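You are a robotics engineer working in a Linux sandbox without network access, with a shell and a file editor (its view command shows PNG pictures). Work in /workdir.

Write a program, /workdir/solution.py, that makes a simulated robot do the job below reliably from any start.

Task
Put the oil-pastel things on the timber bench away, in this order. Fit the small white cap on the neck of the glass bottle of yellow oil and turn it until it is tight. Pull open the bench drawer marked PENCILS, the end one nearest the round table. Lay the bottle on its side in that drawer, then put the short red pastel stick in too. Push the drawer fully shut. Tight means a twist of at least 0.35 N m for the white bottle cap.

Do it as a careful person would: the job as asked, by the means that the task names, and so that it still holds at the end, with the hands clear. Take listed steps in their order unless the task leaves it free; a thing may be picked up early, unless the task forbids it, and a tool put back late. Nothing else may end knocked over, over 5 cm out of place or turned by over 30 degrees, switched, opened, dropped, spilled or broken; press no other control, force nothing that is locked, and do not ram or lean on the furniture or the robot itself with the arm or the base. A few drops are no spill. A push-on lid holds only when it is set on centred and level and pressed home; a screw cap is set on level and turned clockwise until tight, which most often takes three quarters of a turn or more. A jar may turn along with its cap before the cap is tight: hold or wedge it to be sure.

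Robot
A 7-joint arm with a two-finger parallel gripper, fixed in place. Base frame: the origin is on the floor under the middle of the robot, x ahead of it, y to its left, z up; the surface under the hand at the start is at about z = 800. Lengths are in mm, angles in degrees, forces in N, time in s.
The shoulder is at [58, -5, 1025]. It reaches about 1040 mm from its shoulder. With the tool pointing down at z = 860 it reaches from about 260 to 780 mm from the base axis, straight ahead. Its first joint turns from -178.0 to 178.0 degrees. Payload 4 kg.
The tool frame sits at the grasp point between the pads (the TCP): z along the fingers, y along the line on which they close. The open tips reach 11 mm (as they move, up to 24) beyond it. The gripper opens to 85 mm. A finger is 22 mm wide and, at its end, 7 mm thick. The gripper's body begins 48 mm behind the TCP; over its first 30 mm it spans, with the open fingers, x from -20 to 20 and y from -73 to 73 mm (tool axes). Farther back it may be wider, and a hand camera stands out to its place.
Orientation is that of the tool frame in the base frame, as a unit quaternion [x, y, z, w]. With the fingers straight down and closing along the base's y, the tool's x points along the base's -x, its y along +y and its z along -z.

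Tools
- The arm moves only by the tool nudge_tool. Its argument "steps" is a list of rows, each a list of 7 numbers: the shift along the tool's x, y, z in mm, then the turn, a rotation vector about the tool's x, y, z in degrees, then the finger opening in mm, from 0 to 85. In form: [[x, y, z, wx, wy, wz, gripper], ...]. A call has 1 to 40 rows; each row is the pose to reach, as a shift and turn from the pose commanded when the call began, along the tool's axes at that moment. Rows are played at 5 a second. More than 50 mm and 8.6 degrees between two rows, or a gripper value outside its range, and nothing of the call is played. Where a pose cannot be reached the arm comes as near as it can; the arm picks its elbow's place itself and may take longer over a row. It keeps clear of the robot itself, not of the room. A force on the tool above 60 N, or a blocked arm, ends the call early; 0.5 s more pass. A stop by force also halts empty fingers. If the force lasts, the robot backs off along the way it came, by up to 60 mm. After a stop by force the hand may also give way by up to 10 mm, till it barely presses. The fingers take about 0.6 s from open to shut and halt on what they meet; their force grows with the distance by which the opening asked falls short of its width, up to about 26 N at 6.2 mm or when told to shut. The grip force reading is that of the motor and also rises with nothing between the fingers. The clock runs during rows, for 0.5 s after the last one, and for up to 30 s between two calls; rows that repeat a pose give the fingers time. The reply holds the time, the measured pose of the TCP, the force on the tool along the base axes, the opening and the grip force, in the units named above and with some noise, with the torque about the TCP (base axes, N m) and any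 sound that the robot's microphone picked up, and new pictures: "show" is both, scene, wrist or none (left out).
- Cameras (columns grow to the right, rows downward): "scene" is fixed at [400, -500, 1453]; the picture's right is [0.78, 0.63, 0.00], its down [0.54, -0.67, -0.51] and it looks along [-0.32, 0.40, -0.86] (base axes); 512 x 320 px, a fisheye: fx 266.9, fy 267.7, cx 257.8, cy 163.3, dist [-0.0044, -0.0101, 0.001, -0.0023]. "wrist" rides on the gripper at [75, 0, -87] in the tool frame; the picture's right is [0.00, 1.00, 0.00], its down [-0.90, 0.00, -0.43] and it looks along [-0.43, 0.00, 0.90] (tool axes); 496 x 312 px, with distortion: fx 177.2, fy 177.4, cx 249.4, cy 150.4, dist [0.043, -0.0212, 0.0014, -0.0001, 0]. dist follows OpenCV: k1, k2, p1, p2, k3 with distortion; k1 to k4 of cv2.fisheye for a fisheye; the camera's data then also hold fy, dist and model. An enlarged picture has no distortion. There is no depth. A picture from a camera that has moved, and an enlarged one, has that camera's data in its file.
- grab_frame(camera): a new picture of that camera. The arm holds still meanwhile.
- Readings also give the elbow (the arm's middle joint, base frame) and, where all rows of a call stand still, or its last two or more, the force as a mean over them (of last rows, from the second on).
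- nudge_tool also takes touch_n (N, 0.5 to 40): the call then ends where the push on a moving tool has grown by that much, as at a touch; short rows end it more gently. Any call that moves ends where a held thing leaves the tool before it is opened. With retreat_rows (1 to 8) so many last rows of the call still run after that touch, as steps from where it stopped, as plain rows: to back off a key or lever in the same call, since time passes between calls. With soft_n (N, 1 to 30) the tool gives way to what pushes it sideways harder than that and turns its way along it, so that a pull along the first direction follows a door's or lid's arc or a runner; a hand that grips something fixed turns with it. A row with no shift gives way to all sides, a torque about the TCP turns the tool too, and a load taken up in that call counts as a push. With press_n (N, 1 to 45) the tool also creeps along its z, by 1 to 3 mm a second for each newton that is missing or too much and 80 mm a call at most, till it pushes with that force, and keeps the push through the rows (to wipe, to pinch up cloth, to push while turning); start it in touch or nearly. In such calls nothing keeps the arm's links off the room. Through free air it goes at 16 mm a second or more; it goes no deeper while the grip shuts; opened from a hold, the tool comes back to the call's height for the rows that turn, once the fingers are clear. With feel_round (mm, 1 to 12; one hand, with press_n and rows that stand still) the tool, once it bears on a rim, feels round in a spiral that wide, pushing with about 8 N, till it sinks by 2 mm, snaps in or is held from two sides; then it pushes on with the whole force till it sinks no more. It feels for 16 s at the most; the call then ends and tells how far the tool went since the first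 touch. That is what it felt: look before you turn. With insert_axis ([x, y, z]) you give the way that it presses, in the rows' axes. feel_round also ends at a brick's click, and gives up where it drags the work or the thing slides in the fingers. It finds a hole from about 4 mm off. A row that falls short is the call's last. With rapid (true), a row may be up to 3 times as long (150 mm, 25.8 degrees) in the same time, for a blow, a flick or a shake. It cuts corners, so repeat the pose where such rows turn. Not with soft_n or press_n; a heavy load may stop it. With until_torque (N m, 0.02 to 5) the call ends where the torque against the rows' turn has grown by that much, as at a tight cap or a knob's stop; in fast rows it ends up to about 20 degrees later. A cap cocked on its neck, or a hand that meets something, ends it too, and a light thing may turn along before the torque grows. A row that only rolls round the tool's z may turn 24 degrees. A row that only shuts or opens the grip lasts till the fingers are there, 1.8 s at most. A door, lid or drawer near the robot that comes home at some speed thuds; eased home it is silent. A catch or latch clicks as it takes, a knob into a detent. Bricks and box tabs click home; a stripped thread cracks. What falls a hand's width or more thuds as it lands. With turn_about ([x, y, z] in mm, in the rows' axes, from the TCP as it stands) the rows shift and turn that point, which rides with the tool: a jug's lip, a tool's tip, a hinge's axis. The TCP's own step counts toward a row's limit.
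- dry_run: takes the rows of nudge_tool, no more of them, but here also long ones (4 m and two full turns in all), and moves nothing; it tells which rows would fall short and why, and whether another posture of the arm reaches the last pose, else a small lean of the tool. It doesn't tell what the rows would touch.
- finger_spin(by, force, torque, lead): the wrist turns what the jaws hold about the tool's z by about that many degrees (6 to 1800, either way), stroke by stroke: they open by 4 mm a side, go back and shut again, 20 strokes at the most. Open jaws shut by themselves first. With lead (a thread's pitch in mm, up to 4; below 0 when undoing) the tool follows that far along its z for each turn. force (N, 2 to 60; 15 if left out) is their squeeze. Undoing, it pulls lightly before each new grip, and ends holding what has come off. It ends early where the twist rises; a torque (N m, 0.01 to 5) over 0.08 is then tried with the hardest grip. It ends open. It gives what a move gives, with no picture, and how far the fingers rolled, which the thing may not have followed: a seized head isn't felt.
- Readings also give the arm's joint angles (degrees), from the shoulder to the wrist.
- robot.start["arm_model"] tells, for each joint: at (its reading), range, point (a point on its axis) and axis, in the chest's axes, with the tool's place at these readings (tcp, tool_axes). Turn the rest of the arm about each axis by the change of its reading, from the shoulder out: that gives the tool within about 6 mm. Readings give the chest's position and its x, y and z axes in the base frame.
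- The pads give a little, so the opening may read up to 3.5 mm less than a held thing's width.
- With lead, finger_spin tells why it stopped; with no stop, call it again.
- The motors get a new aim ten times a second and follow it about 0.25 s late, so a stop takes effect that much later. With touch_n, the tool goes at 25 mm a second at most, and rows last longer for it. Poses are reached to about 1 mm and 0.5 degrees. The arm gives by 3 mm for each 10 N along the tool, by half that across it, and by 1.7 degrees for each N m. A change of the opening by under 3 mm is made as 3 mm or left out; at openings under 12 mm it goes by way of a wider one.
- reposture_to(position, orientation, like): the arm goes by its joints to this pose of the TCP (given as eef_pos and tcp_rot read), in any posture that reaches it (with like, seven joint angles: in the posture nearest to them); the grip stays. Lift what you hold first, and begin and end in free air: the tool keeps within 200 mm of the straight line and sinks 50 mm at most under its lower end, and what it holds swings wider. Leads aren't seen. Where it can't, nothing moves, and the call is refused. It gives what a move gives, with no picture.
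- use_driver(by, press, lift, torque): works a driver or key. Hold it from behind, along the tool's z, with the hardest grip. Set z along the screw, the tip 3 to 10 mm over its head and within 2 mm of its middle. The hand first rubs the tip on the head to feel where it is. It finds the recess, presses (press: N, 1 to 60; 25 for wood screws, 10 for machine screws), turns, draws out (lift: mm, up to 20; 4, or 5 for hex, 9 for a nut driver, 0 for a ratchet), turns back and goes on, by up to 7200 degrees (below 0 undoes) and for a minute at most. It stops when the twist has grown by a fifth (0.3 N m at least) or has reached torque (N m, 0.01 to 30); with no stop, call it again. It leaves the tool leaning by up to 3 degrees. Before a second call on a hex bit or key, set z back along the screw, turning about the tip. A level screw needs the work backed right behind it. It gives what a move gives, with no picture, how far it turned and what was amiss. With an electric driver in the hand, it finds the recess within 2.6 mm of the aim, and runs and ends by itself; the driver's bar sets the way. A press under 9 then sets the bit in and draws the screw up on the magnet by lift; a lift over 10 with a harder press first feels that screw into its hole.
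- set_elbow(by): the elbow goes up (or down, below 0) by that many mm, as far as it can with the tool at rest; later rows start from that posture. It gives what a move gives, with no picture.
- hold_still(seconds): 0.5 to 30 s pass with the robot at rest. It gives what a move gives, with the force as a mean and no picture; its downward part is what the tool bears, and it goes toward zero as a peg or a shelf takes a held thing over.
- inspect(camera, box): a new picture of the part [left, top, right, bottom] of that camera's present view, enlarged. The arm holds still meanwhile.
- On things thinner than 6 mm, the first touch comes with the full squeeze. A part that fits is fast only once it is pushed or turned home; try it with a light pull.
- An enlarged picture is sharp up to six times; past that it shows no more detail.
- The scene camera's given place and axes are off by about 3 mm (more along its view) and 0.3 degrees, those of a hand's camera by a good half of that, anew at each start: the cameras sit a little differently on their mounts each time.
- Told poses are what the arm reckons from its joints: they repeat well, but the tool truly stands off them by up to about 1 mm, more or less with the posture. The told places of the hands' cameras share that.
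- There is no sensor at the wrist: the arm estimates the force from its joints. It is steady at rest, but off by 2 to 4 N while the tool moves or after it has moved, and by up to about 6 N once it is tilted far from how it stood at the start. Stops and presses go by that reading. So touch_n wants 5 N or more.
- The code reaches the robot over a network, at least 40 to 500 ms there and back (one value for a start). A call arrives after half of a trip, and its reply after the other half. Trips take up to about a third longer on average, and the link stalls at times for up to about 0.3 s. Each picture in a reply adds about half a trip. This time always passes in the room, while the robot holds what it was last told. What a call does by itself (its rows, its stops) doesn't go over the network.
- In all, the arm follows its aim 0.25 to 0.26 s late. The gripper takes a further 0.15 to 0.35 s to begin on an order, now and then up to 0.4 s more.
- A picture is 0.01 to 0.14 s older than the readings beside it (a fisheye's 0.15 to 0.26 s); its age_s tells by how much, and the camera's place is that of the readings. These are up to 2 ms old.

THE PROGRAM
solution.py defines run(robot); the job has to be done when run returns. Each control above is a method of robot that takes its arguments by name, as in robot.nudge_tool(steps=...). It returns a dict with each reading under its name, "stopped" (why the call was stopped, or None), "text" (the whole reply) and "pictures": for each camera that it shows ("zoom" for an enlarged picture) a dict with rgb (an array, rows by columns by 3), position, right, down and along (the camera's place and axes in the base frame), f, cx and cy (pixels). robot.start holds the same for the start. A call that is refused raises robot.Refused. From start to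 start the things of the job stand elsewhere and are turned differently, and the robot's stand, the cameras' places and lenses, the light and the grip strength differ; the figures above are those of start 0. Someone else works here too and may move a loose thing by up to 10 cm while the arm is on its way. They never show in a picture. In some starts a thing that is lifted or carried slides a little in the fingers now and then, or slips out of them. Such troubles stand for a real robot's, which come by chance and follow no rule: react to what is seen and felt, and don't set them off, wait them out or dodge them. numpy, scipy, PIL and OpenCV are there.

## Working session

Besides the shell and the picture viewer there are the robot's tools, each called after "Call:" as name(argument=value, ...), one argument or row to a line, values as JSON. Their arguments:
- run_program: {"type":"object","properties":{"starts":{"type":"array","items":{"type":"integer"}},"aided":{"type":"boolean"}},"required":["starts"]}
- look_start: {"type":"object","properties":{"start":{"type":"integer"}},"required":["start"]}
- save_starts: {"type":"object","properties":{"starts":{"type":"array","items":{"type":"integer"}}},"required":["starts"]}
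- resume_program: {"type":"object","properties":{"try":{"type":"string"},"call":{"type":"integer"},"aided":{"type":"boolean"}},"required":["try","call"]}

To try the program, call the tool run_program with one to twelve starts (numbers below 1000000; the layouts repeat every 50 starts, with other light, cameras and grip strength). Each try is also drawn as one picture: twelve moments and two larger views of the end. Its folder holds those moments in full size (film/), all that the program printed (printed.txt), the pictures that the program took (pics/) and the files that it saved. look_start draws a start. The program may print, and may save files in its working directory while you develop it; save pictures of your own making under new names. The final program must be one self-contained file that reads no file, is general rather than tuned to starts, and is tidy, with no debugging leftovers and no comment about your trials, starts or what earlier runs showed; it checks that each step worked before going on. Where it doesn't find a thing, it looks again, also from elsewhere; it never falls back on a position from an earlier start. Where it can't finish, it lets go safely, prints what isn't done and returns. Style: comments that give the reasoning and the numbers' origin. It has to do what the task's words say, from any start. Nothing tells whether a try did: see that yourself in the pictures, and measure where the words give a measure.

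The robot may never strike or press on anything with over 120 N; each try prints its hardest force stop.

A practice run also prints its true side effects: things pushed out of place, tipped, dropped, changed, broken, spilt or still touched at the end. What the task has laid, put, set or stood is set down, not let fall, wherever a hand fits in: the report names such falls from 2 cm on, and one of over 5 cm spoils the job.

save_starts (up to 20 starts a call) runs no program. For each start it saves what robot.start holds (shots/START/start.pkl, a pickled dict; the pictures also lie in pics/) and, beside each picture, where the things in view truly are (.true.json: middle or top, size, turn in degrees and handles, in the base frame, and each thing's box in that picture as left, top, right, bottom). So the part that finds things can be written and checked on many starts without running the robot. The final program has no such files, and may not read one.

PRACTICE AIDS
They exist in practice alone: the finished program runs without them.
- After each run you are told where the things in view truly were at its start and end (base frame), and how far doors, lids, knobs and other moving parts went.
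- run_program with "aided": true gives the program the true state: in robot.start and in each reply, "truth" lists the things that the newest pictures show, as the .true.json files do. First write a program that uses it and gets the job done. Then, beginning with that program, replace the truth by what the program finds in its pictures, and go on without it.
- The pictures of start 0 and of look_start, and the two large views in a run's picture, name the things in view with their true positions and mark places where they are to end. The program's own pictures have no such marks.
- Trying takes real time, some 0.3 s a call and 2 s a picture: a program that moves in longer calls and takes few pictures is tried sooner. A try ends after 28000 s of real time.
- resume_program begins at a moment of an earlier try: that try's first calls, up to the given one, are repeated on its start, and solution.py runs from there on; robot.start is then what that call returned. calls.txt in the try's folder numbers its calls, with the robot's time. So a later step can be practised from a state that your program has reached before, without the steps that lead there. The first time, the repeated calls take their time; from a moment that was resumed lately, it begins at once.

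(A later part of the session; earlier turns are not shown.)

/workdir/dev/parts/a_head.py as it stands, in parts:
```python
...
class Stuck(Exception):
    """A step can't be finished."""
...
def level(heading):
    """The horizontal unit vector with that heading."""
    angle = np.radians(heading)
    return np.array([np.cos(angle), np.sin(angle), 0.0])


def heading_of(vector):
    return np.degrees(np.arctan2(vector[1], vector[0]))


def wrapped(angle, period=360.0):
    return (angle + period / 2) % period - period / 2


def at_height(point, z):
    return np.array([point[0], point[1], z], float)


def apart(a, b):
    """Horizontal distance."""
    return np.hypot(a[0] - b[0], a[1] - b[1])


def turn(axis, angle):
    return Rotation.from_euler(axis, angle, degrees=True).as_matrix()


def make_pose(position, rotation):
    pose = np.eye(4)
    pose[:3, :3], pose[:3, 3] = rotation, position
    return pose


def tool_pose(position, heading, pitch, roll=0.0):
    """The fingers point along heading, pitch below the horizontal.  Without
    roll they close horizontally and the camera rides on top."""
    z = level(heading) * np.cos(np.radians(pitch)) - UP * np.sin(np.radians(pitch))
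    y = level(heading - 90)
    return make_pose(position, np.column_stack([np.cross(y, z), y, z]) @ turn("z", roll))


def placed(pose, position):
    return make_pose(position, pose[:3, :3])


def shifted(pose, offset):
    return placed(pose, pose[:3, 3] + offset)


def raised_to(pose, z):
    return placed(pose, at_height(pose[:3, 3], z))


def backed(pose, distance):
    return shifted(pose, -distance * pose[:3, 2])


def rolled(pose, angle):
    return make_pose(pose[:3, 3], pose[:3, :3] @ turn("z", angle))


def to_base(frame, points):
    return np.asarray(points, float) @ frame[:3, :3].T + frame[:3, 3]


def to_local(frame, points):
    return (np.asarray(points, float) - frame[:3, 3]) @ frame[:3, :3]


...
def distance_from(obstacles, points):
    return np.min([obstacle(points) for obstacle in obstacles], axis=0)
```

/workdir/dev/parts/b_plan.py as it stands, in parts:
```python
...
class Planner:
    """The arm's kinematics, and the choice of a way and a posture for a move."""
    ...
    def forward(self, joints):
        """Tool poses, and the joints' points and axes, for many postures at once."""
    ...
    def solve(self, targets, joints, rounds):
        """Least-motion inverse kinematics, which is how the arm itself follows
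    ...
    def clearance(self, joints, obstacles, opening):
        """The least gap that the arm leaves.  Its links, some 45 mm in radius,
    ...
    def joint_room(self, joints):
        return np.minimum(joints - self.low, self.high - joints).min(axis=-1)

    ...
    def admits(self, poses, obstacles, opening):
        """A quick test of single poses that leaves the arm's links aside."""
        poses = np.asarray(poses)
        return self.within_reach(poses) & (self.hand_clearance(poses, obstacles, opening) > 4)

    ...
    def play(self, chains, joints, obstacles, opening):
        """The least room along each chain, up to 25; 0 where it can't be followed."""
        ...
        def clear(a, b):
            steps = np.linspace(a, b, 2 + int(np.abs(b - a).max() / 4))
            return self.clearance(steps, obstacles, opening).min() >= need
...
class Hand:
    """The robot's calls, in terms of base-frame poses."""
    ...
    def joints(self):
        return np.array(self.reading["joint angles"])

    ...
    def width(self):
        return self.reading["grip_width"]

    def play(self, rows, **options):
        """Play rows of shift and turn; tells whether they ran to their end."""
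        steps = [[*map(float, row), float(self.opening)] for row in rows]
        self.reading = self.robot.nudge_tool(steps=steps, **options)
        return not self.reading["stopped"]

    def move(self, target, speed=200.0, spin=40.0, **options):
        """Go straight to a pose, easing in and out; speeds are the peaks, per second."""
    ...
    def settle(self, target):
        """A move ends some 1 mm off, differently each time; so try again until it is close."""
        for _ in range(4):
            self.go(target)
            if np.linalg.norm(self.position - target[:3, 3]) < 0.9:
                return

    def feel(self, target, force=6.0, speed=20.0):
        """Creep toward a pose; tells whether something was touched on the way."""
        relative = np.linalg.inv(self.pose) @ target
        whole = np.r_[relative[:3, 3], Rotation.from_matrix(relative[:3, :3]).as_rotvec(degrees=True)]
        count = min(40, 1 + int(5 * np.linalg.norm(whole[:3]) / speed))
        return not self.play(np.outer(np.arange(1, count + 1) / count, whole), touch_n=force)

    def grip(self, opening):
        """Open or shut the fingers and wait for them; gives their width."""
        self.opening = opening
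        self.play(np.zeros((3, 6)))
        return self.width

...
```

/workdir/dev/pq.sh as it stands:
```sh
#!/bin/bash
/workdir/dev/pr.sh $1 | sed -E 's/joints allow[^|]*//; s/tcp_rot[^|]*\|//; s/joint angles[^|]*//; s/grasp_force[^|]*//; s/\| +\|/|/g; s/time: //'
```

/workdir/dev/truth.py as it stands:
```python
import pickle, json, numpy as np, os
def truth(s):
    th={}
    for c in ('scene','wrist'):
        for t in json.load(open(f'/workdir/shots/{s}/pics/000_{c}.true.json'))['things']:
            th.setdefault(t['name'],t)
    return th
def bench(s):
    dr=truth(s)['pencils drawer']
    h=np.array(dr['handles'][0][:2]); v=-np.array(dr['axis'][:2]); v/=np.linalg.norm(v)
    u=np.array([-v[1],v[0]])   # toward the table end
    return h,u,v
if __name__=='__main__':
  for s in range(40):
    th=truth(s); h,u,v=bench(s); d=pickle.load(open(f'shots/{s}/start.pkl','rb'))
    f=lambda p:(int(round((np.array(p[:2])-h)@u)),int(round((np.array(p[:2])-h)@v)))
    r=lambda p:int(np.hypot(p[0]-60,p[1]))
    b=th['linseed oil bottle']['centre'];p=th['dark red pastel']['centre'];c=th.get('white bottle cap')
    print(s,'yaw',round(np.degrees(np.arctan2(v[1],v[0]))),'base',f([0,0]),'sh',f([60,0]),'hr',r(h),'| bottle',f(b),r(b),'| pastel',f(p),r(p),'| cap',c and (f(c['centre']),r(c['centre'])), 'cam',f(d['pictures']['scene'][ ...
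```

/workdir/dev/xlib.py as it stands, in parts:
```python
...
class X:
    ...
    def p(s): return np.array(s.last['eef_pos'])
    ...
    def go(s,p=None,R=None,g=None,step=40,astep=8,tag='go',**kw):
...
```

```bash
cd /workdir; cat > dev/parts/d_job.py <<'E'


# ---------------------------------------------------------------- the job

HOVER_Z = 1020.0                  # the finger tips pass 40 mm over the bottle
CAP_CARRY_Z = 995.0               # the held cap's rim passes 25 mm over the neck
TOP_DOWN_REACH = (480.0, 650.0)   # from the shoulder, for the upright hand at those heights
PULL = (200.0, 270.0)             # less leaves no room for bottle and hand, more isn't needed
FINGER_TIP, FINGER_HALF_WIDTH = 24.0, 11.0
STANDOFF = {"cap": 70.0, "pastel": 70.0, "bottle": 100.0}

# The bottle stands on the bench with nothing but friction to keep it from
# turning along: 0.012 N m for each newton that bears on it, as read from the
# wrist torque.  So the cap is pressed down hard for the last of the turn.
TIGHT = 0.35
RUN_DOWN_PRESS, TIGHTEN_PRESS = 10.0, 38.0
RUN_DOWN_TURN = 260.0             # the cap seats about 245 degrees after it is set on


class Slipped(Exception):
    """What was carried has left the fingers."""


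def pinch_pose(thing, heading, pitch, roll=0.0):
    """A grasp of a low thing: the lowest corner of the shut fingers ends
    2.5 mm over what the thing lies on, beside the thing's middle."""
    sin, cos = np.sin(np.radians(pitch)), np.cos(np.radians(pitch))
    position = at_height(thing.middle, thing.floor + 2.5 + FINGER_TIP * sin + FINGER_HALF_WIDTH * cos)
    return tool_pose(position - FINGER_HALF_WIDTH * cos * level(heading), heading, pitch, roll)


class Job:
    def __init__(self, robot):
        self.hand = Hand(robot)
        self.planner = self.hand.planner
        self.eyes = Eyes(robot)
        self.bench = None             # the bench frame, once it is found
        self.things = {}              # where each was last seen
        self.shut_handle = None       # the middle of the handle with the drawer shut
        self.pulled = 0.0
        self.capped = False

    # ---- what is where

    @property
    def inward(self):
        """The heading in which the drawer shuts."""
        return heading_of(self.bench[:3, 0])

    def reach(self, point):
        return apart(point, self.planner.shoulder)

    def bearing(self, point):
        return heading_of(point - self.planner.shoulder)

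    def drawer_parts(self, pulled):
        frame = self.bench @ make_pose((-pulled, DRAWER_Y, 0), np.eye(3))
        inner, low = FRONT_X + FRONT_THICKNESS, DRAWER_FLOOR_Z - 10
        return [box(frame, (FRONT_X, -FRONT_HALF_WIDTH, low), (inner, FRONT_HALF_WIDTH, DRAWER_TOP_Z)),
                box(frame, (inner, -DRAWER_HALF_WIDTH - 14, low), (400, -DRAWER_HALF_WIDTH, 745)),
                box(frame, (inner, DRAWER_HALF_WIDTH, low), (400, DRAWER_HALF_WIDTH + 14, 745))]

    def obstacles(self, but=None, drawer=True):
        """The furniture, and all loose things but the one that is handled."""
        found = [box(self.bench, (0, -BENCH_LENGTH, 0), (BENCH_DEPTH, 0, BENCH_Z)),
                 box(self.bench, (325, -BENCH_LENGTH, 0), (BENCH_DEPTH, -460, 820)),     # canvases
                 box(self.bench, (530, -BENCH_LENGTH, 0), (BENCH_DEPTH, -460, 880)),     # boards
                 box(self.bench, (480, -BENCH_LENGTH, 0), (BENCH_DEPTH, -950, 1080)),    # paint bottles
                 box(self.bench, (-100, 230, 0), (2000, 2000, 900))]                     # chairs, round table
        if drawer and self.pulled > 0:
            found += self.drawer_parts(self.pulled)
        for name, thing in self.things.items():
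            if name != but:
                found.append(rod(*thing.ends(), thing.radius + (8 if name == "bottle" else 0)))
        return found

    def travel(self, posture):
        """Change posture high over the bench, where it doesn't matter what was moved on it."""
        if self.bench is None:
            below = box(np.eye(4), (-2000, -2000, 0), (2000, 2000, 900))
            obstacles = [below]
        else:
            obstacles = self.obstacles() + [box(self.bench, (0, -BENCH_LENGTH, 0), (BENCH_DEPTH, 0, 975))]
        self.hand.travel(posture, obstacles)

    def hover(self, pose, z=HOVER_Z):
        """A pose high over another, drawn toward the robot as far as the arm needs."""
        pose = raised_to(pose, max(z, pose[2, 3]))
        wrist = backed(pose, WRIST_BEHIND_TCP)[:3, 3] - self.planner.shoulder
        excess = np.hypot(*wrist[:2]) - np.sqrt(max((WRIST_REACH[1] - 25) ** 2 - wrist[2] ** 2, 0))
        return shifted(pose, -max(excess, 0) * level(heading_of(wrist)))

    def way_in(self, grasp, standoff):
        near = backed(grasp, standoff)
        return [self.hover(near), near, grasp]

    def way_out(self, pose, standoff):
        return self.way_in(pose, standoff)[::-1]

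    def choose(self, plans, but=None, opening=85.0, stay=False, drawer=True):
        return self.planner.choose(plans, self.obstacles(but, drawer), opening, self.hand.joints, stay)

    # ---- looking

    def find_bench(self):
        """Look round from above; the robot may stand at any side of the corner."""
        pictures = []
        side = 1 if self.bearing(self.hand.position) > 0 else -1
        for bearings, height in (((60, 0, -60), 1200), ((-85, -30, 30, 85), 1130)):
            for bearing in side * np.array(bearings):
                position = at_height(self.planner.shoulder + 460 * level(bearing), height)
                plans = [Plan([tool_pose(position, bearing, 56)] * 2)]
                choice = self.planner.choose(plans, [], self.hand.opening, self.hand.joints)
                if choice:
                    self.travel(choice[1])
                    pictures.append(self.eyes.view())
            self.bench = self.eyes.find_bench(pictures)
            if self.bench is not None:
                return
        raise Stuck("the bench wasn't found")

    def look_from_above(self, target, side=0.0, height=430.0):
        """Put the camera over the near side of a point, with that point well above the fingers in its picture."""
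        plans = []
        for slant, swing in itertools.product((20, 28, 36, 44, 12), (0, -15, 15)):
            heading = self.bearing(target) + side + swing
            # The camera looks 25.5 degrees under the fingers' line; the point is to lie 14 over its axis.
            pose = tool_pose(np.zeros(3), heading, 90 - slant + 14 - 25.5)
            camera = target + height * (UP - np.tan(np.radians(slant)) * level(heading))
            pose = placed(pose, camera - pose[:3, :3] @ CAMERA_IN_TOOL)
            plans.append(Plan([pose] * 2, 0.3 * abs(slant - 20) + 0.2 * abs(swing)))
        choice = self.choose(plans)
        if choice:
            self.travel(choice[1])
        return bool(choice)

    def search(self, names):
        """Look for things all over the bench's end, from one place after another."""
        missing = set(names)
        for name in missing:
            self.things.pop(name, None)
        for x, y, side in ((250, -260, 0), (250, -400, 35), (250, -130, -35), (130, -300, -20), (400, -250, 20)):
            if self.look_from_above(to_base(self.bench, (x, y, BENCH_Z)), side):
                self.things.update(self.eyes.search_bench(self.bench, missing, self.capped, self.things))
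                missing -= set(self.things)
            if not missing:
                return
        raise Stuck("not found: " + ", ".join(sorted(missing)))

    def look_again(self, name):
        """See a thing anew from where the hand is; gives how far it is from where it was."""
        before = self.things[name]
        seen = self.eyes.find_near(before, self.bench)
        if seen is None:
            del self.things[name]
            return np.inf
        self.things[name] = seen
        return before.change_to(seen)

    def need(self, *names):
        missing = [name for name in names if name not in self.things]
        if missing:
            self.search(missing)

    # ---- picking up and setting down

    def pick(self, name, choice, opening, widths):
        """Play a plan's first three poses and take hold of the thing.

        It is looked at again from each, since someone may have moved it.  Gives the
        grasp as it was made, or None, with the hand back up, if it didn't work.
        """
        plan, posture = choice
        high, near, grasp = plan.poses[:3]
        planned = self.things[name]
        self.travel(posture)
        self.hand.opening = opening
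        self.look_again(name)
        if name not in self.things or planned.change_to(self.things[name]) > 25:
            return None
        near = planned.carry_along(near, self.things[name])
        self.hand.go(near)
        self.look_again(name)
        if name in self.things and planned.change_to(self.things[name]) < 30:
            grasp = planned.carry_along(grasp, self.things[name])
            near = backed(grasp, STANDOFF[name])
            self.hand.go(near, backed(grasp, 0.55 * STANDOFF[name]), speed=100)
            if self.look_again(name) < 8 and not self.hand.feel(grasp, speed=25):
                self.hand.settle(grasp)
                if widths[0] < self.hand.grip(0) < widths[1]:
                    return self.hand.pose
                self.hand.grip(opening)
        self.hand.go(near, high)
        return None

    def carry(self, *poses, **options):
        width = self.hand.width
        for pose in poses:
            arrived = self.hand.move(pose, **options)
            if self.hand.width < width - 5 or "left" in str(self.hand.reading["stopped"]):
                raise Slipped()
            if not arrived:
                raise Stuck("the arm was stopped while carrying")

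    def set_down(self, pose, opening):
        """Lower what is held until it bears, also if it slid in the fingers, and let go."""
        if not self.hand.feel(shifted(pose, -12 * UP), speed=12):
            raise Stuck("nothing was felt under the held thing")
        self.hand.grip(opening)

    def free_spots(self, name):
        """Places on the bench that the upright hand reaches, away from the edges and the other things."""
        grid = [(x, y, BENCH_Z) for x in range(60, 460, 25) for y in range(-640, -55, 25) if x < 250 or y > -400]
        spots = []
        for spot in to_base(self.bench, grid):
            gap = min([apart(spot, thing.middle) for other, thing in self.things.items() if other != name] + [170])
            if TOP_DOWN_REACH[0] + 20 < self.reach(spot) < TOP_DOWN_REACH[1] - 15 and gap > 95:
                cost = (0.03 * abs(self.reach(spot) - 585) + 0.02 * apart(spot, self.things[name].middle)
                        + 0.1 * (170 - gap) + 0.05 * max(0, 100 - np.abs(to_local(self.bench, spot)[:2]).min()))
                spots.append((cost, spot))
        return sorted(spots, key=lambda entry: entry[0])

    def bring_near(self, name):
        """Move a thing to where the upright hand reaches it.  It is carried just
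        over the bench, and higher only where something lies in the way."""
        thing = self.things[name]
        others = [rod(*other.ends(), other.radius) for key, other in self.things.items() if key != name]
        routes = []
        for cost, spot in self.free_spots(name):
            track = np.linspace(at_height(thing.middle, BENCH_Z + 10), spot + 10 * UP, 20)
            free = not others or distance_from(others, track).min() > thing.footprint + 15
            routes.append((cost + (0 if free else 15), spot, 8.0 if free else 34.0))
        plans = []
        for (cost, spot, lift), grasp in itertools.product(sorted(routes, key=lambda r: r[0])[:24:2], self.grasps(name)):
            for swing in (0, -30, 30):
                rotation = turn("z", wrapped(self.bearing(spot) - self.bearing(thing.middle)) + swing)
                offset = grasp.poses[0][:3, 3] - at_height(thing.middle, BENCH_Z)
                end = make_pose(spot + rotation @ offset, rotation @ grasp.poses[0][:3, :3])
                poses = (self.way_in(grasp.poses[0], STANDOFF[name])
                         + [shifted(end, lift * UP)] + self.way_out(end, STANDOFF[name]))
                plans.append(Plan(poses, cost + grasp.cost + 0.05 * abs(swing), (grasp.note, spot, lift)))
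        choice = self.choose(plans, but=name)
        if choice is None:
            raise Stuck(f"the {name} is out of reach")
        (opening, widths), spot, lift = choice[0].note
        grasp = self.pick(name, choice, opening, widths)
        if grasp is None:
            return
        over, end, back, high = choice[0].poses[3:]
        self.carry(shifted(grasp, lift * UP), speed=60)
        self.carry(over, speed=110, spin=25)
        self.set_down(end, opening)
        self.things[name] = thing._replace(middle=at_height(spot, thing.middle[2]),
                                           heading=thing.heading + heading_of(end[:3, 1]) - heading_of(grasp[:3, 1]))
        self.hand.go(back, speed=120)
        self.hand.go(high)

    def grasps(self, name):
        """Ways to take a thing, each a plan of one pose with the opening to come
        with and the widths that tell a good hold."""
        thing = self.things[name]
        bearing = self.bearing(thing.middle)
        found = []
        if name == "bottle":
            # From the side, so that a quarter turn lays it down with the hand above it.
            for pitch, swing in itertools.product((15, 22, 29), range(-75, 76, 15)):
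                middle = at_height(thing.middle, thing.floor + BOTTLE_GRIP_HEIGHT)
                pose = backed(tool_pose(middle, bearing + swing, pitch), 3)
                found.append(Plan([pose], 0.06 * abs(swing) + 0.2 * abs(pitch - 22), (85.0, (52, 63))))
        elif name == "cap":
            for pitch, swing in itertools.product((80, 70, 60, 50, 40), range(-90, 91, 30)):
                found.append(Plan([pinch_pose(thing, bearing + swing, pitch)],
                                  0.15 * (90 - pitch) + 0.03 * abs(swing), (65.0, (30, 38))))
        else:
            for pitch in (80, 70, 60, 50, 40, 32, 25):
                for heading in thing.heading + np.array([0, 90, 180, 270]):
                    by_ends = abs(wrapped(heading - thing.heading, 180)) > 45
                    # Fingers that close across the stick turn it straight, so they may come askew.
                    for skew in (0,) if by_ends else (0, -15, 15, -30, 30, -45, 45):
                        swing = abs(wrapped(heading + skew - bearing))
                        if swing < 100:
                            found.append(Plan([pinch_pose(thing, heading + skew, pitch)],
                                              0.15 * (90 - pitch) + 0.02 * swing + 0.25 * abs(skew) + 5 * by_ends,
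                                              (85.0, (58, 68)) if by_ends else (55.0 + 0.6 * abs(skew), (7, 17))))
        poses = [plan.poses[0] for plan in found]
        return list(itertools.compress(found, self.planner.admits(poses, self.obstacles(name), 85.0)))

    def repeat(self, step, name):
        """Try a step until it tells that it is done."""
        for _ in range(10):
            try:
                if step():
                    return
            except Slipped:
                self.recover()
        raise Stuck(f"{name} kept going wrong")

    def recover(self):
        """After a slip: clear off, and forget where the things were."""
        self.hand.grip(85)
        self.hand.go(*self.way_out(self.hand.pose, 90)[1:])
        self.things.clear()

    # ---- step 1: the cap

    def fit_for_capping(self, bottle):
        x, y, _ = to_local(self.bench, bottle.middle)
        return TOP_DOWN_REACH[0] - 40 < self.reach(bottle.middle) < TOP_DOWN_REACH[1] and x > 42 and y < -42

    def capping_plans(self):
        cap, bottle = self.things["cap"], self.things["bottle"]
        plans = []
        for roll, more in itertools.product(range(-180, 180, 20), (0, -60, -120)):
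            grasp = pinch_pose(cap, self.bearing(cap.middle), 90, roll)
            over = placed(rolled(grasp, more), at_height(bottle.middle, CAP_CARRY_Z))
            poses = self.way_in(grasp, STANDOFF["cap"]) + [backed(grasp, 40), self.hover(grasp, CAP_CARRY_Z), over]
            for stroke in (180, 300):
                turns = [rolled(over, stroke * part / 3) for part in (1, 2, 3)]
                plans.append(Plan(poses + turns, 0.02 * abs(more) + 0.04 * (300 - stroke), stroke))
        return plans

    def cap_bottle(self):
        self.need("bottle", "cap", "pastel")
        if not self.fit_for_capping(self.things["bottle"]):
            self.bring_near("bottle")
            return False
        choice = self.choose(self.capping_plans(), but="cap", opening=65.0)
        if choice is None:
            crowded = apart(self.things["cap"].middle, self.things["bottle"].middle) < 90
            self.bring_near("bottle" if crowded else "cap")
            return False
        grasp = self.pick("cap", choice, 65.0, (30, 38))
        if grasp is None:
            return False
        lifted, high, over = choice[0].poses[3:6]
        self.carry(lifted, high, over)
        del self.things["cap"]
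        self.look_again("bottle")
        self.set_cap_on()
        self.screw_cap(choice[0].note)
        self.capped = True
        self.things["bottle"] = self.things["bottle"]._replace(capped=True)
        self.hand.grip(65)
        self.hand.go(self.hover(self.hand.pose))
        return True

    def set_cap_on(self):
        pose = self.hand.pose
        upright = tool_pose(np.zeros(3), heading_of(pose[:3, 0]), 90)
        offset = self.eyes.held_cap(pose)
        target = placed(upright, at_height(self.things["bottle"].middle, BENCH_Z + BOTTLE_HEIGHT + 33) - at_height(upright[:3, :3] @ offset, 0))
        self.hand.settle(target)
        self.hand.feel(shifted(target, -28 * UP), speed=12)
        self.hand.play(np.zeros((5, 6)), press_n=RUN_DOWN_PRESS)

    def twist(self, angle, press, speed):
        count = int(np.ceil(5 * abs(angle) / speed))
        self.hand.play(np.outer(np.arange(1, count + 1) / count, [0, 0, 0, 0, 0, angle]), press_n=press)
        return self.hand.reading["moment"][2]

    def regrip_cap(self, back):
        pose = self.hand.pose
        self.hand.grip(52)
        self.hand.go(shifted(pose, 2 * UP))
        count = int(np.ceil(back / 15))
        self.hand.play(np.outer(np.arange(1, count + 1) / count, [0, 0, 0, 0, 0, -back]))
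        self.hand.settle(rolled(pose, -back))
        self.hand.grip(0)

    def screw_cap(self, stroke):
        first = min(stroke, RUN_DOWN_TURN)
        self.twist(first, RUN_DOWN_PRESS, 45)
        self.regrip_cap(180)
        if first < RUN_DOWN_TURN:
            self.twist(RUN_DOWN_TURN - first, RUN_DOWN_PRESS, 45)
        self.hand.play(np.zeros((8, 6)), press_n=TIGHTEN_PRESS)
        for _ in range(4):
            self.twist(18, TIGHTEN_PRESS, 15)

    # ---- steps 2 and 5: the drawer

    def handle_plans(self, now, then):
        """Take the bar between a finger above and one below, from the front and
        above, and slide the drawer from one opening to another."""
        out = -self.bench[:3, 0]
        plans = []
        for pitch, swing, roll in itertools.product((20, 30, 40), (0, -15, 15, -30, 30), (-90, 90)):
            grasp = tool_pose(self.shut_handle + now * out, self.inward, pitch, roll)
            # The bar lies in the pads' plane however the hand swings about its closing line.
            # It is held 11 mm from the tips, which so stay clear of the drawer's front.
            grasp = backed(make_pose(grasp[:3, 3], grasp[:3, :3] @ turn("y", swing)), 11)
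            poses = self.way_in(grasp, 80) + self.way_out(shifted(grasp, (then - now) * out), 60)
            plans.append(Plan(poses, 0.12 * abs(swing) + 0.1 * abs(pitch - 35)))
        return plans

    def longest_pull(self):
        """How far the drawer can come out before it nears the robot's own plate."""
        edge = np.linspace((FRONT_X, DRAWER_Y - FRONT_HALF_WIDTH, 720), (FRONT_X, DRAWER_Y + FRONT_HALF_WIDTH, 720), 34)
        for pull in np.arange(PULL[0], PULL[1], 5):
            if PLATE(to_base(self.bench, edge - (pull + 5, 0, 0))).min() < 18:
                return pull
        return PULL[1]

    def take_handle(self, choice):
        plan, posture = choice
        high, near, grasp = plan.poses[:3]
        self.travel(posture)
        self.hand.opening = 36.0
        self.hand.go(near)
        expected = self.shut_handle - self.pulled * self.bench[:3, 0]
        seen = self.eyes.find_handle(self.bench, expected)
        if seen is not None:
            grasp = shifted(grasp, seen - expected)
            self.hand.go(backed(grasp, 40))
            if not self.hand.feel(grasp, speed=25) and 5 < self.hand.grip(0) < 16:
                return seen
            self.hand.grip(36)
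        self.hand.go(near, high)
        return None

    def open_drawer(self):
        self.shut_handle = to_base(self.bench, (HANDLE_X, DRAWER_Y, HANDLE_Z))
        for pull in np.arange(self.longest_pull(), PULL[0] - 1, -20):
            choice = self.choose(self.handle_plans(self.pulled, pull), opening=36.0, drawer=False)
            if choice:
                break
        else:
            raise Stuck("the drawer's handle is out of reach")
        seen = self.take_handle(choice)
        if seen is None:
            return False
        begin = self.hand.pose
        self.hand.move(shifted(begin, (self.pulled - pull) * self.bench[:3, 0]), speed=110, soft_n=10)
        self.pulled += (begin[:3, 3] - self.hand.position) @ self.bench[:3, 0]
        self.hand.grip(36)
        self.hand.go(*self.way_out(self.hand.pose, 60)[1:])
        return self.pulled > pull - 15

    def shut_drawer(self):
        choice = self.choose(self.handle_plans(self.pulled, 0), opening=36.0, drawer=False)
        if choice is None:
            raise Stuck("the drawer's handle is out of reach")
        seen = self.take_handle(choice)
        if seen is None:
            return False
        home = shifted(self.hand.pose, self.pulled * self.bench[:3, 0])
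        self.hand.move(shifted(home, -15 * self.bench[:3, 0]), speed=90, soft_n=10)
        touched = self.hand.feel(shifted(home, 12 * self.bench[:3, 0]), force=12, speed=12)
        self.pulled = max(0, (home[:3, 3] - self.hand.position) @ self.bench[:3, 0])
        self.hand.grip(36)
        self.hand.go(*self.way_out(self.hand.pose, 60)[1:])
        return touched and self.pulled < 5

    # ---- steps 3 and 4: into the drawer

    def drawer_spots(self, margin):
        """Points on the floor of the drawer's open part."""
        front = FRONT_X + FRONT_THICKNESS - self.pulled
        grid = itertools.product(np.linspace(front + margin, -margin, 7),
                                 DRAWER_Y + np.linspace(margin - DRAWER_HALF_WIDTH, DRAWER_HALF_WIDTH - margin, 9),
                                 [DRAWER_FLOOR_Z])
        return to_base(self.bench, list(grid))

    def laying_poses(self, pitch):
        """Tool poses that have the bottle, taken with that pitch, lying in the drawer."""
        walls = self.obstacles("bottle")
        found = []
        for spot, swing in itertools.product(self.drawer_spots(48), range(0, 360, 30)):
            heading = self.inward + swing
            middle = spot + BOTTLE_RADIUS * UP
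            axis = middle + np.outer((29 - BOTTLE_GRIP_HEIGHT, 45, CAPPED_HEIGHT - BOTTLE_GRIP_HEIGHT - 17), level(heading))
            # The foot's rim stands out 12 mm more than a ball would.
            gap = (distance_from(walls, axis) - (BOTTLE_RADIUS + 6, BOTTLE_RADIUS, CAP_RADIUS + 7)).min()
            if gap > 10:
                # Along the drawer it doesn't roll when that is shut; at one side it leaves room for the pastel.
                aside = abs(to_local(self.bench, middle)[1] - DRAWER_Y)
                cost = 0.1 * abs(wrapped(swing, 180)) + 0.5 * max(0, 25 - gap) + 0.1 * abs(aside - 60)
                found.append(Plan([backed(tool_pose(middle, heading, 90 + pitch), 3)], cost, heading))
        poses = np.array([[plan.poses[0], raised_to(plan.poses[0], 895)] for plan in found]).reshape(-1, 2, 4, 4)
        fit = self.planner.admits(poses, walls, 85.0).all(axis=1)
        return sorted(itertools.compress(found, fit), key=lambda plan: plan.cost)

    def bottle_plans(self):
        lays = {pitch: self.laying_poses(pitch) for pitch in (15, 22, 29)}
        plans = []
        for grasp in self.grasps("bottle"):
            begin = grasp.poses[0]
            heading, pitch = heading_of(begin[:3, 2]), round(np.degrees(np.arcsin(-begin[2, 2])))
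            for lay in lays[pitch][:30]:
                end = lay.poses[0]
                lifted, over = shifted(begin, 35 * UP), raised_to(end, 895)
                short = wrapped(lay.note - heading)
                for change in (short, short - np.copysign(360, short)):
                    if abs(change) < 215:
                        turning = [tool_pose(lifted[:3, 3] + part * (over[:3, 3] - lifted[:3, 3]),
                                             heading + part ** 2 * change, pitch + 90 * np.sin(np.pi / 2 * part))
                                   for part in (0.25, 0.5, 0.75)]
                        poses = self.way_in(begin, STANDOFF["bottle"]) + [lifted, *turning, over, end, over, self.hover(over)]
                        plans.append(Plan(poses, grasp.cost + lay.cost + 0.02 * abs(change), (grasp.note, lay.note)))
        return plans

    def lay_bottle(self):
        self.need("bottle")
        choice = self.choose(self.bottle_plans(), but="bottle")
        if choice is None:
            self.bring_near("bottle")
            return False
        (opening, widths), heading = choice[0].note
        if self.pick("bottle", choice, opening, widths) is None:
            return False
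        *way, end, over, high = choice[0].poses[3:]
        self.carry(*way, shifted(end, 20 * UP))
        self.set_down(end, 85)
        middle = backed(end, -3)[:3, 3] + (CAPPED_HEIGHT / 2 - BOTTLE_GRIP_HEIGHT) * level(heading)
        self.things["bottle"] = Thing("bottle", middle, heading, lying=True, capped=True)
        self.hand.go(shifted(end, 70 * UP), speed=100)
        self.hand.go(over, high)
        self.look_again("bottle")
        return True

    def pastel_plans(self):
        pastel = self.things["pastel"]
        obstacles = self.obstacles("pastel")
        plans = []
        for pitch in (90, 75, 60):
            ends = []
            for spot, heading in itertools.product(self.drawer_spots(45), self.inward + np.arange(0, 360, 30)):
                lying = pastel._replace(middle=spot + PASTEL_WIDTH / 2 * UP, heading=heading)
                gap = distance_from(obstacles, np.linspace(*lying.ends(), 5)).min()
                if gap > 28:
                    ends.append(Plan([pinch_pose(lying, heading, pitch)], 0.2 * max(0, 60 - gap), lying))
            poses = np.array([[end.poses[0], raised_to(end.poses[0], 870)] for end in ends]).reshape(-1, 2, 4, 4)
            ends = sorted(itertools.compress(ends, self.planner.admits(poses, obstacles, 55.0).all(axis=1)),
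                          key=lambda plan: plan.cost)
            for heading, end in itertools.product((pastel.heading, pastel.heading + 180), ends[:80]):
                grasp = pinch_pose(pastel, heading, pitch)
                over = raised_to(end.poses[0], 870)
                poses = self.way_in(grasp, STANDOFF["pastel"]) + [raised_to(grasp, 860), over, end.poses[0], over, self.hover(over)]
                change = abs(wrapped(end.note.heading - heading))
                plans.append(Plan(poses, end.cost + 0.2 * (90 - pitch) + 0.02 * change, end.note))
        return plans

    def put_pastel(self):
        self.need("pastel")
        choice = self.choose(self.pastel_plans(), but="pastel", opening=55.0)
        if choice is None:
            self.bring_near("pastel")
            return False
        if self.pick("pastel", choice, 55.0, (7, 17)) is None:
            return False
        *way, end, over, high = choice[0].poses[3:]
        self.carry(*way, shifted(end, 15 * UP))
        self.set_down(end, 35)
        self.things["pastel"] = choice[0].note
        self.hand.go(shifted(end, 70 * UP))
        self.look_again("pastel")
        self.hand.go(over, high)
        return True


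def run(robot):
    job = Job(robot)
    steps = [("capping the bottle", job.cap_bottle), ("opening the drawer", job.open_drawer),
             ("laying the bottle in the drawer", job.lay_bottle), ("putting the pastel in", job.put_pastel),
             ("shutting the drawer", job.shut_drawer)]
    try:
        job.find_bench()
        while steps:
            job.repeat(steps[0][1], steps[0][0])
            steps.pop(0)
    except (Stuck, robot.Refused) as trouble:
        print(f"Stopped: {trouble}. Not done: {', '.join(name for name, _ in steps)}.")
E
cat > dev/parts/c0_thing.py <<'E'


# ---------------------------------------------------------------- seeing

CAMERA_IN_TOOL = np.array([75.0, 0.0, -87.0])


class Thing(namedtuple("Thing", "name middle heading lying capped", defaults=(0.0, False, False))):
    """A loose thing; the heading of one that lies is that from its foot to its top."""

    @property
    def radius(self):
        return {"cap": CAP_RADIUS, "bottle": BOTTLE_RADIUS, "pastel": PASTEL_WIDTH / 2}[self.name]

    @property
    def length(self):
        bottle = CAPPED_HEIGHT if self.capped else BOTTLE_HEIGHT
        return {"cap": CAP_HEIGHT, "bottle": bottle, "pastel": PASTEL_LENGTH}[self.name]

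    @property
    def floor(self):
        """The height of what it rests on."""
        return self.middle[2] - (self.radius if self.lying else self.length / 2)

    @property
    def footprint(self):
        return max(self.length / 2, self.radius) if self.lying else self.radius

    def ends(self):
        """The ends of a rod of the thing's radius that about covers it."""
        half = max(self.length / 2 - self.radius / 2, 1) * (level(self.heading) if self.lying else UP)
        return self.middle - half, self.middle + half

    def turn_to(self, other):
        if not self.lying:
            return 0.0
        return wrapped(other.heading - self.heading, 180 if self.name == "pastel" else 360)

    def change_to(self, other):
        """How far it has moved at the most, to lie as the other does."""
        if other.lying != self.lying:
            return np.inf
        return np.linalg.norm(other.middle - self.middle) + np.radians(abs(self.turn_to(other))) * self.footprint

    def carry_along(self, pose, other):
        """A pose that is to the other as the given one is to this."""
        rotation = turn("z", self.turn_to(other))
        return make_pose(other.middle + rotation @ (pose[:3, 3] - self.middle), rotation @ pose[:3, :3])
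E
cat > dev/fake.py <<'E'
"""Offline kinematic stand-in for the robot, to test the planner on all layouts."""
import sys,pickle,time,numpy as np
sys.path.insert(0,'/workdir/dev')
import truth as TR
src=''.join(open(f'/workdir/dev/parts/{p}.py').read() for p in ('a_head','b_plan','c0_thing','d_job'))
exec(compile(src,'sol','exec'))
class World: pass
W=World()
class Eyes:
    def __init__(s,r): pass
    def view(s): return None
    def find_bench(s,p): return W.bench
    def search_bench(s,b,names,capped,known): return {n:W.things[n] for n in names}
    def find_near(s,t,b): return t
    def held_cap(s,p): return np.zeros(3)
    def find_handle(s,b,e): return e
class Fake:
    class Refused(Exception): pass
    def __init__(s,st):
        s.start=st; s.pl=Planner(st); s.q=np.array(st['joint angles']); s.t=0; s.minc=99; s.minj=99; s.w=85; s.calls=0
    def reply(s,stopped=None):
        P=s.pl.forward(s.q[None])[0][0]; s.calls+=1
        return {'eef_pos':P[:3,3].tolist(),'tcp_rot':Rotation.from_matrix(P[:3,:3]).as_quat().tolist(),'joint angles':s.q.tolist(),'grip_width':s.w,'stopped':stopped,'moment':[0,0,.45],'force':[0,0,0]}
    def check(s):
        j=W.job
        ob=[] if j.bench is None else j.obstacles(drawer=sys._getframe(4).f_code.co_name not in('open_drawer','shut_drawer'))[:5]
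        c=s.pl.clearance(s.q[None],ob,j.hand.opening)[0]; jr=s.pl.joint_room(s.q)
        if c<0 or jr<1: print('   !!',[sys._getframe(i).f_code.co_name for i in range(3,7)],round(c),np.round(s.q))
        s.minc=min(s.minc,c); s.minj=min(s.minj,jr)
    def nudge_tool(s,steps,**kw):
        P=s.pl.forward(s.q[None])[0][0]; caller=sys._getframe(3).f_code.co_name
        steps=np.array(steps); d=np.diff(np.vstack([np.zeros(7),steps]),axis=0)
        assert len(steps)<=40,len(steps)
        assert np.linalg.norm(d[:,:3],axis=1).max()<50 and (np.linalg.norm(d[:,3:6],axis=1).max()<8.6 or abs(d[:,:5]).max()==0)
        stop=None
        if 'touch_n' in kw and caller in('set_down','shut_drawer','set_cap_on'):
            L=np.linalg.norm(steps[-1,:3]); steps=steps[np.linalg.norm(steps[:,:3],axis=1)<=L-11]; stop='touch'
        for r in steps:
            T=P@make_pose(r[:3],Rotation.from_rotvec(r[3:6],degrees=True).as_matrix())
            q,e=s.pl.solve(T[None],s.q[None],8); s.q=q[0]; s.check(); s.t+=.2
        g=W.job.hand.opening; s.t+=.8
        if g==0:
            f=sys._getframe(3)
            if caller=='pick': s.w=np.mean(f.f_locals['widths'])
            elif caller=='take_handle': s.w=10
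        else: s.w=g
        return s.reply(stop)
    def reposture_to(s,position,orientation,like):
        s.t+=abs(np.array(like)-s.q).max()/20; s.q=np.array(like); return s.reply()
_choose=Planner.choose
def choose(self,plans,*a,**k):
    t=time.time(); r=_choose(self,plans,*a,**k); n=sys._getframe(2).f_code.co_name
    if n not in('run','look_from_above'):
        nm=sys._getframe(2).f_locals.get('name','')
        W.log.append(f"{n[:10]}{nm and ':'+nm}({len(plans)},{time.time()-t:.1f}s)"+('=None' if r is None else f'c{r[0].cost:.0f}'))
    return r
Planner.choose=choose
_init=Job.__init__
def init(self,r): _init(self,r); W.job=self
Job.__init__=init
def setup(s,rng=None):
    th=TR.truth(s); h,u,v=TR.bench(s)
    W.bench=make_pose([*(h+25*v+280*u),0],np.array([[*v,0],[*u,0],[0,0,1]]).T)
    b=th['linseed oil bottle']; p=th['dark red pastel']
    W.things={'bottle':Thing('bottle',at_height(b['centre'],871.5)),'cap':Thing('cap',to_base(W.bench,(130,-97,811))),'pastel':Thing('pastel',np.array(p['centre']),p['yaw']+90,True)}
    if rng is not None:
        while True:
            T={'bottle':Thing('bottle',to_base(W.bench,(rng.uniform(30,490),rng.uniform(-400,-22),871.5))),'cap':Thing('cap',to_base(W.bench,(130+rng.uniform(-70,70),-97+rng.uniform(-70,70),811))),
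               'pastel':Thing('pastel',to_base(W.bench,(rng.uniform(30,380),rng.uniform(-580,-100),806)),rng.uniform(0,180),True)}
            if all(apart(t.middle,(60,0))<995 for t in T.values()) and all(apart(a.middle,b.middle)>75 for a,b in itertools.combinations(T.values(),2)): break
        W.things=T
    W.log=[]
if __name__=='__main__':
    a=sys.argv[1:]; rng=None
    for s in map(int,a):
        setup(s%50,np.random.default_rng(s) if s>=50 else None); r=Fake(pickle.load(open(f'/workdir/shots/{s%50}/start.pkl','rb'))); t=time.time()
        run(r); print(s,f'sim {r.t:.0f}s calls {r.calls} cpu {time.time()-t:.0f} minc {r.minc:.0f} minj {r.minj:.0f} ',' '.join(W.log),flush=True)
E
export OMP_NUM_THREADS=1; (python3 dev/fake.py 0 1 2 3 4 5 6 > /tmp/f1.txt 2>&1 & python3 dev/fake.py 13 16 18 19 23 28 31 > /tmp/f2.txt 2>&1; wait); cat /tmp/f1.txt /tmp/f2.txt | cut -c1-400
```

```text
Stopped: the drawer's handle is out of reach. Not done: shutting the drawer.
0 sim 216s calls 105 cpu 7 minc 15 minj 13  bring_near:bottle(1188,0.8s)c6 cap_bottle(108,0.0s)=None bring_near:cap(756,0.8s)c18 cap_bottle(108,0.6s)c0 open_drawe(30,0.2s)c0 lay_bottle(1240,1.1s)c8 put_pastel(142,1.2s)c6 shut_drawe(30,0.0s)=None
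1 sim 233s calls 113 cpu 8 minc 12 minj 13  bring_near:bottle(1188,0.6s)c4 cap_bottle(108,0.0s)=None bring_near:cap(900,0.8s)c7 cap_bottle(108,1.2s)c1 open_drawe(30,0.2s)c3 lay_bottle(1256,1.6s)c6 put_pastel(350,0.8s)c10 shut_drawe(30,0.1s)c4
Stopped: the drawer's handle is out of reach. Not done: shutting the drawer.
2 sim 233s calls 114 cpu 9 minc 17 minj 15  bring_near:bottle(756,0.8s)c8 cap_bottle(108,0.0s)=None bring_near:cap(792,0.9s)c11 cap_bottle(108,1.2s)c2 open_drawe(30,0.2s)c3 lay_bottle(1202,1.0s)c7 put_pastel(348,0.0s)=None bring_near:pastel(900,1.2s)c13 put_pastel(348,1.4s)c5 shut_drawe(30,0.0s)=None
Stopped: the bottle is out of reach. Not done: capping the bottle, opening the drawer, laying the bottle in the drawer, putting the pastel in, shutting the drawer.
3 sim 17s calls 5 cpu 0 minc 99 minj 99  bring_near:bottle(0,0.0s)=None
Stopped: the drawer's handle is out of reach. Not done: shutting the drawer.
4 sim 219s calls 102 cpu 8 minc 25 minj 17  bring_near:bottle(972,0.8s)c6 cap_bottle(108,0.0s)=None bring_near:cap(324,1.2s)c15 cap_bottle(108,1.3s)c2 open_drawe(30,0.3s)c3 lay_bottle(1186,1.2s)c8 put_pastel(132,0.6s)c8 shut_drawe(30,0.0s)=None
5 sim 240s calls 114 cpu 8 minc 12 minj 6  bring_near:bottle(972,0.8s)c7 cap_bottle(108,0.0s)=None bring_near:cap(576,0.5s)c31 cap_bottle(108,0.9s)c1 open_drawe(30,0.1s)c0 lay_bottle(1256,1.3s)c5 put_pastel(350,1.4s)c8 shut_drawe(30,0.1s)c4
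Stopped: the drawer's handle is out of reach. Not done: shutting the drawer.
6 sim 221s calls 101 cpu 7 minc 20 minj 9  bring_near:bottle(972,0.8s)c8 cap_bottle(108,0.0s)=None bring_near:cap(324,1.3s)c29 cap_bottle(108,1.3s)c1 open_drawe(30,0.2s)c2 lay_bottle(1218,1.2s)c8 put_pastel(124,0.5s)c7 shut_drawe(30,0.0s)=None
Stopped: the drawer's handle is out of reach. Not done: shutting the drawer.
13 sim 206s calls 103 cpu 7 minc 13 minj 9  bring_near:bottle(81,0.5s)c15 cap_bottle(108,1.1s)c5 open_drawe(30,0.1s)c4 lay_bottle(1356,1.6s)c11 put_pastel(6,0.0s)=None bring_near:pastel(957,1.1s)c10 put_pastel(6,0.2s)c4 shut_drawe(30,0.0s)=None
Stopped: the drawer's handle is out of reach. Not done: shutting the drawer.
16 sim 217s calls 104 cpu 9 minc 20 minj 20  bring_near:bottle(297,1.0s)c25 cap_bottle(108,1.6s)c0 open_drawe(30,0.2s)c5 lay_bottle(1257,1.1s)c8 put_pastel(148,0.0s)=None bring_near:pastel(324,0.6s)c16 put_pastel(148,1.0s)c4 shut_drawe(30,0.0s)=None
Stopped: the pastel is out of reach. Not done: putting the pastel in, shutting the drawer.
18 sim 159s calls 74 cpu 5 minc 17 minj 14  bring_near:bottle(126,0.7s)c29 cap_bottle(108,1.2s)c0 open_drawe(30,0.2s)c5 lay_bottle(1267,1.3s)c6 put_pastel(350,0.0s)=None bring_near:pastel(0,0.0s)=None
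Stopped: the drawer's handle is out of reach. Not done: shutting the drawer.
19 sim 212s calls 104 cpu 9 minc 20 minj 16  bring_near:bottle(324,0.9s)c10 cap_bottle(108,1.3s)c0 open_drawe(30,0.2s)c5 lay_bottle(1257,1.3s)c8 put_pastel(148,0.0s)=None bring_near:pastel(972,1.2s)c13 put_pastel(148,1.6s)c3 shut_drawe(30,0.0s)=None
Stopped: the drawer's handle is out of reach. Not done: shutting the drawer.
23 sim 214s calls 105 cpu 6 minc 12 minj 13  bring_near:bottle(756,0.8s)c8 cap_bottle(108,0.0s)=None bring_near:cap(756,0.8s)c13 cap_bottle(108,1.2s)c0 open_drawe(30,0.2s)c0 lay_bottle(1173,1.1s)c10 put_pastel(2,0.1s)c8 shut_drawe(30,0.0s)=None
Stopped: the drawer's handle is out of reach. Not done: shutting the drawer.
28 sim 192s calls 90 cpu 7 minc 16 minj 13  bring_near:bottle(756,0.9s)c9 cap_bottle(108,1.3s)c0 open_drawe(30,0.2s)c2 lay_bottle(1245,1.2s)c8 put_pastel(304,1.3s)c1 shut_drawe(30,0.0s)=None
Stopped: the drawer's handle is out of reach. Not done: shutting the drawer.
31 sim 215s calls 104 cpu 8 minc 20 minj 14  bring_near:bottle(81,0.4s)c15 cap_bottle(108,1.0s)c5 open_drawe(30,0.2s)c2 lay_bottle(1314,1.5s)c8 put_pastel(132,0.0s)=None bring_near:pastel(396,1.2s)c18 put_pastel(132,1.4s)c4 shut_drawe(30,0.0s)=None
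```

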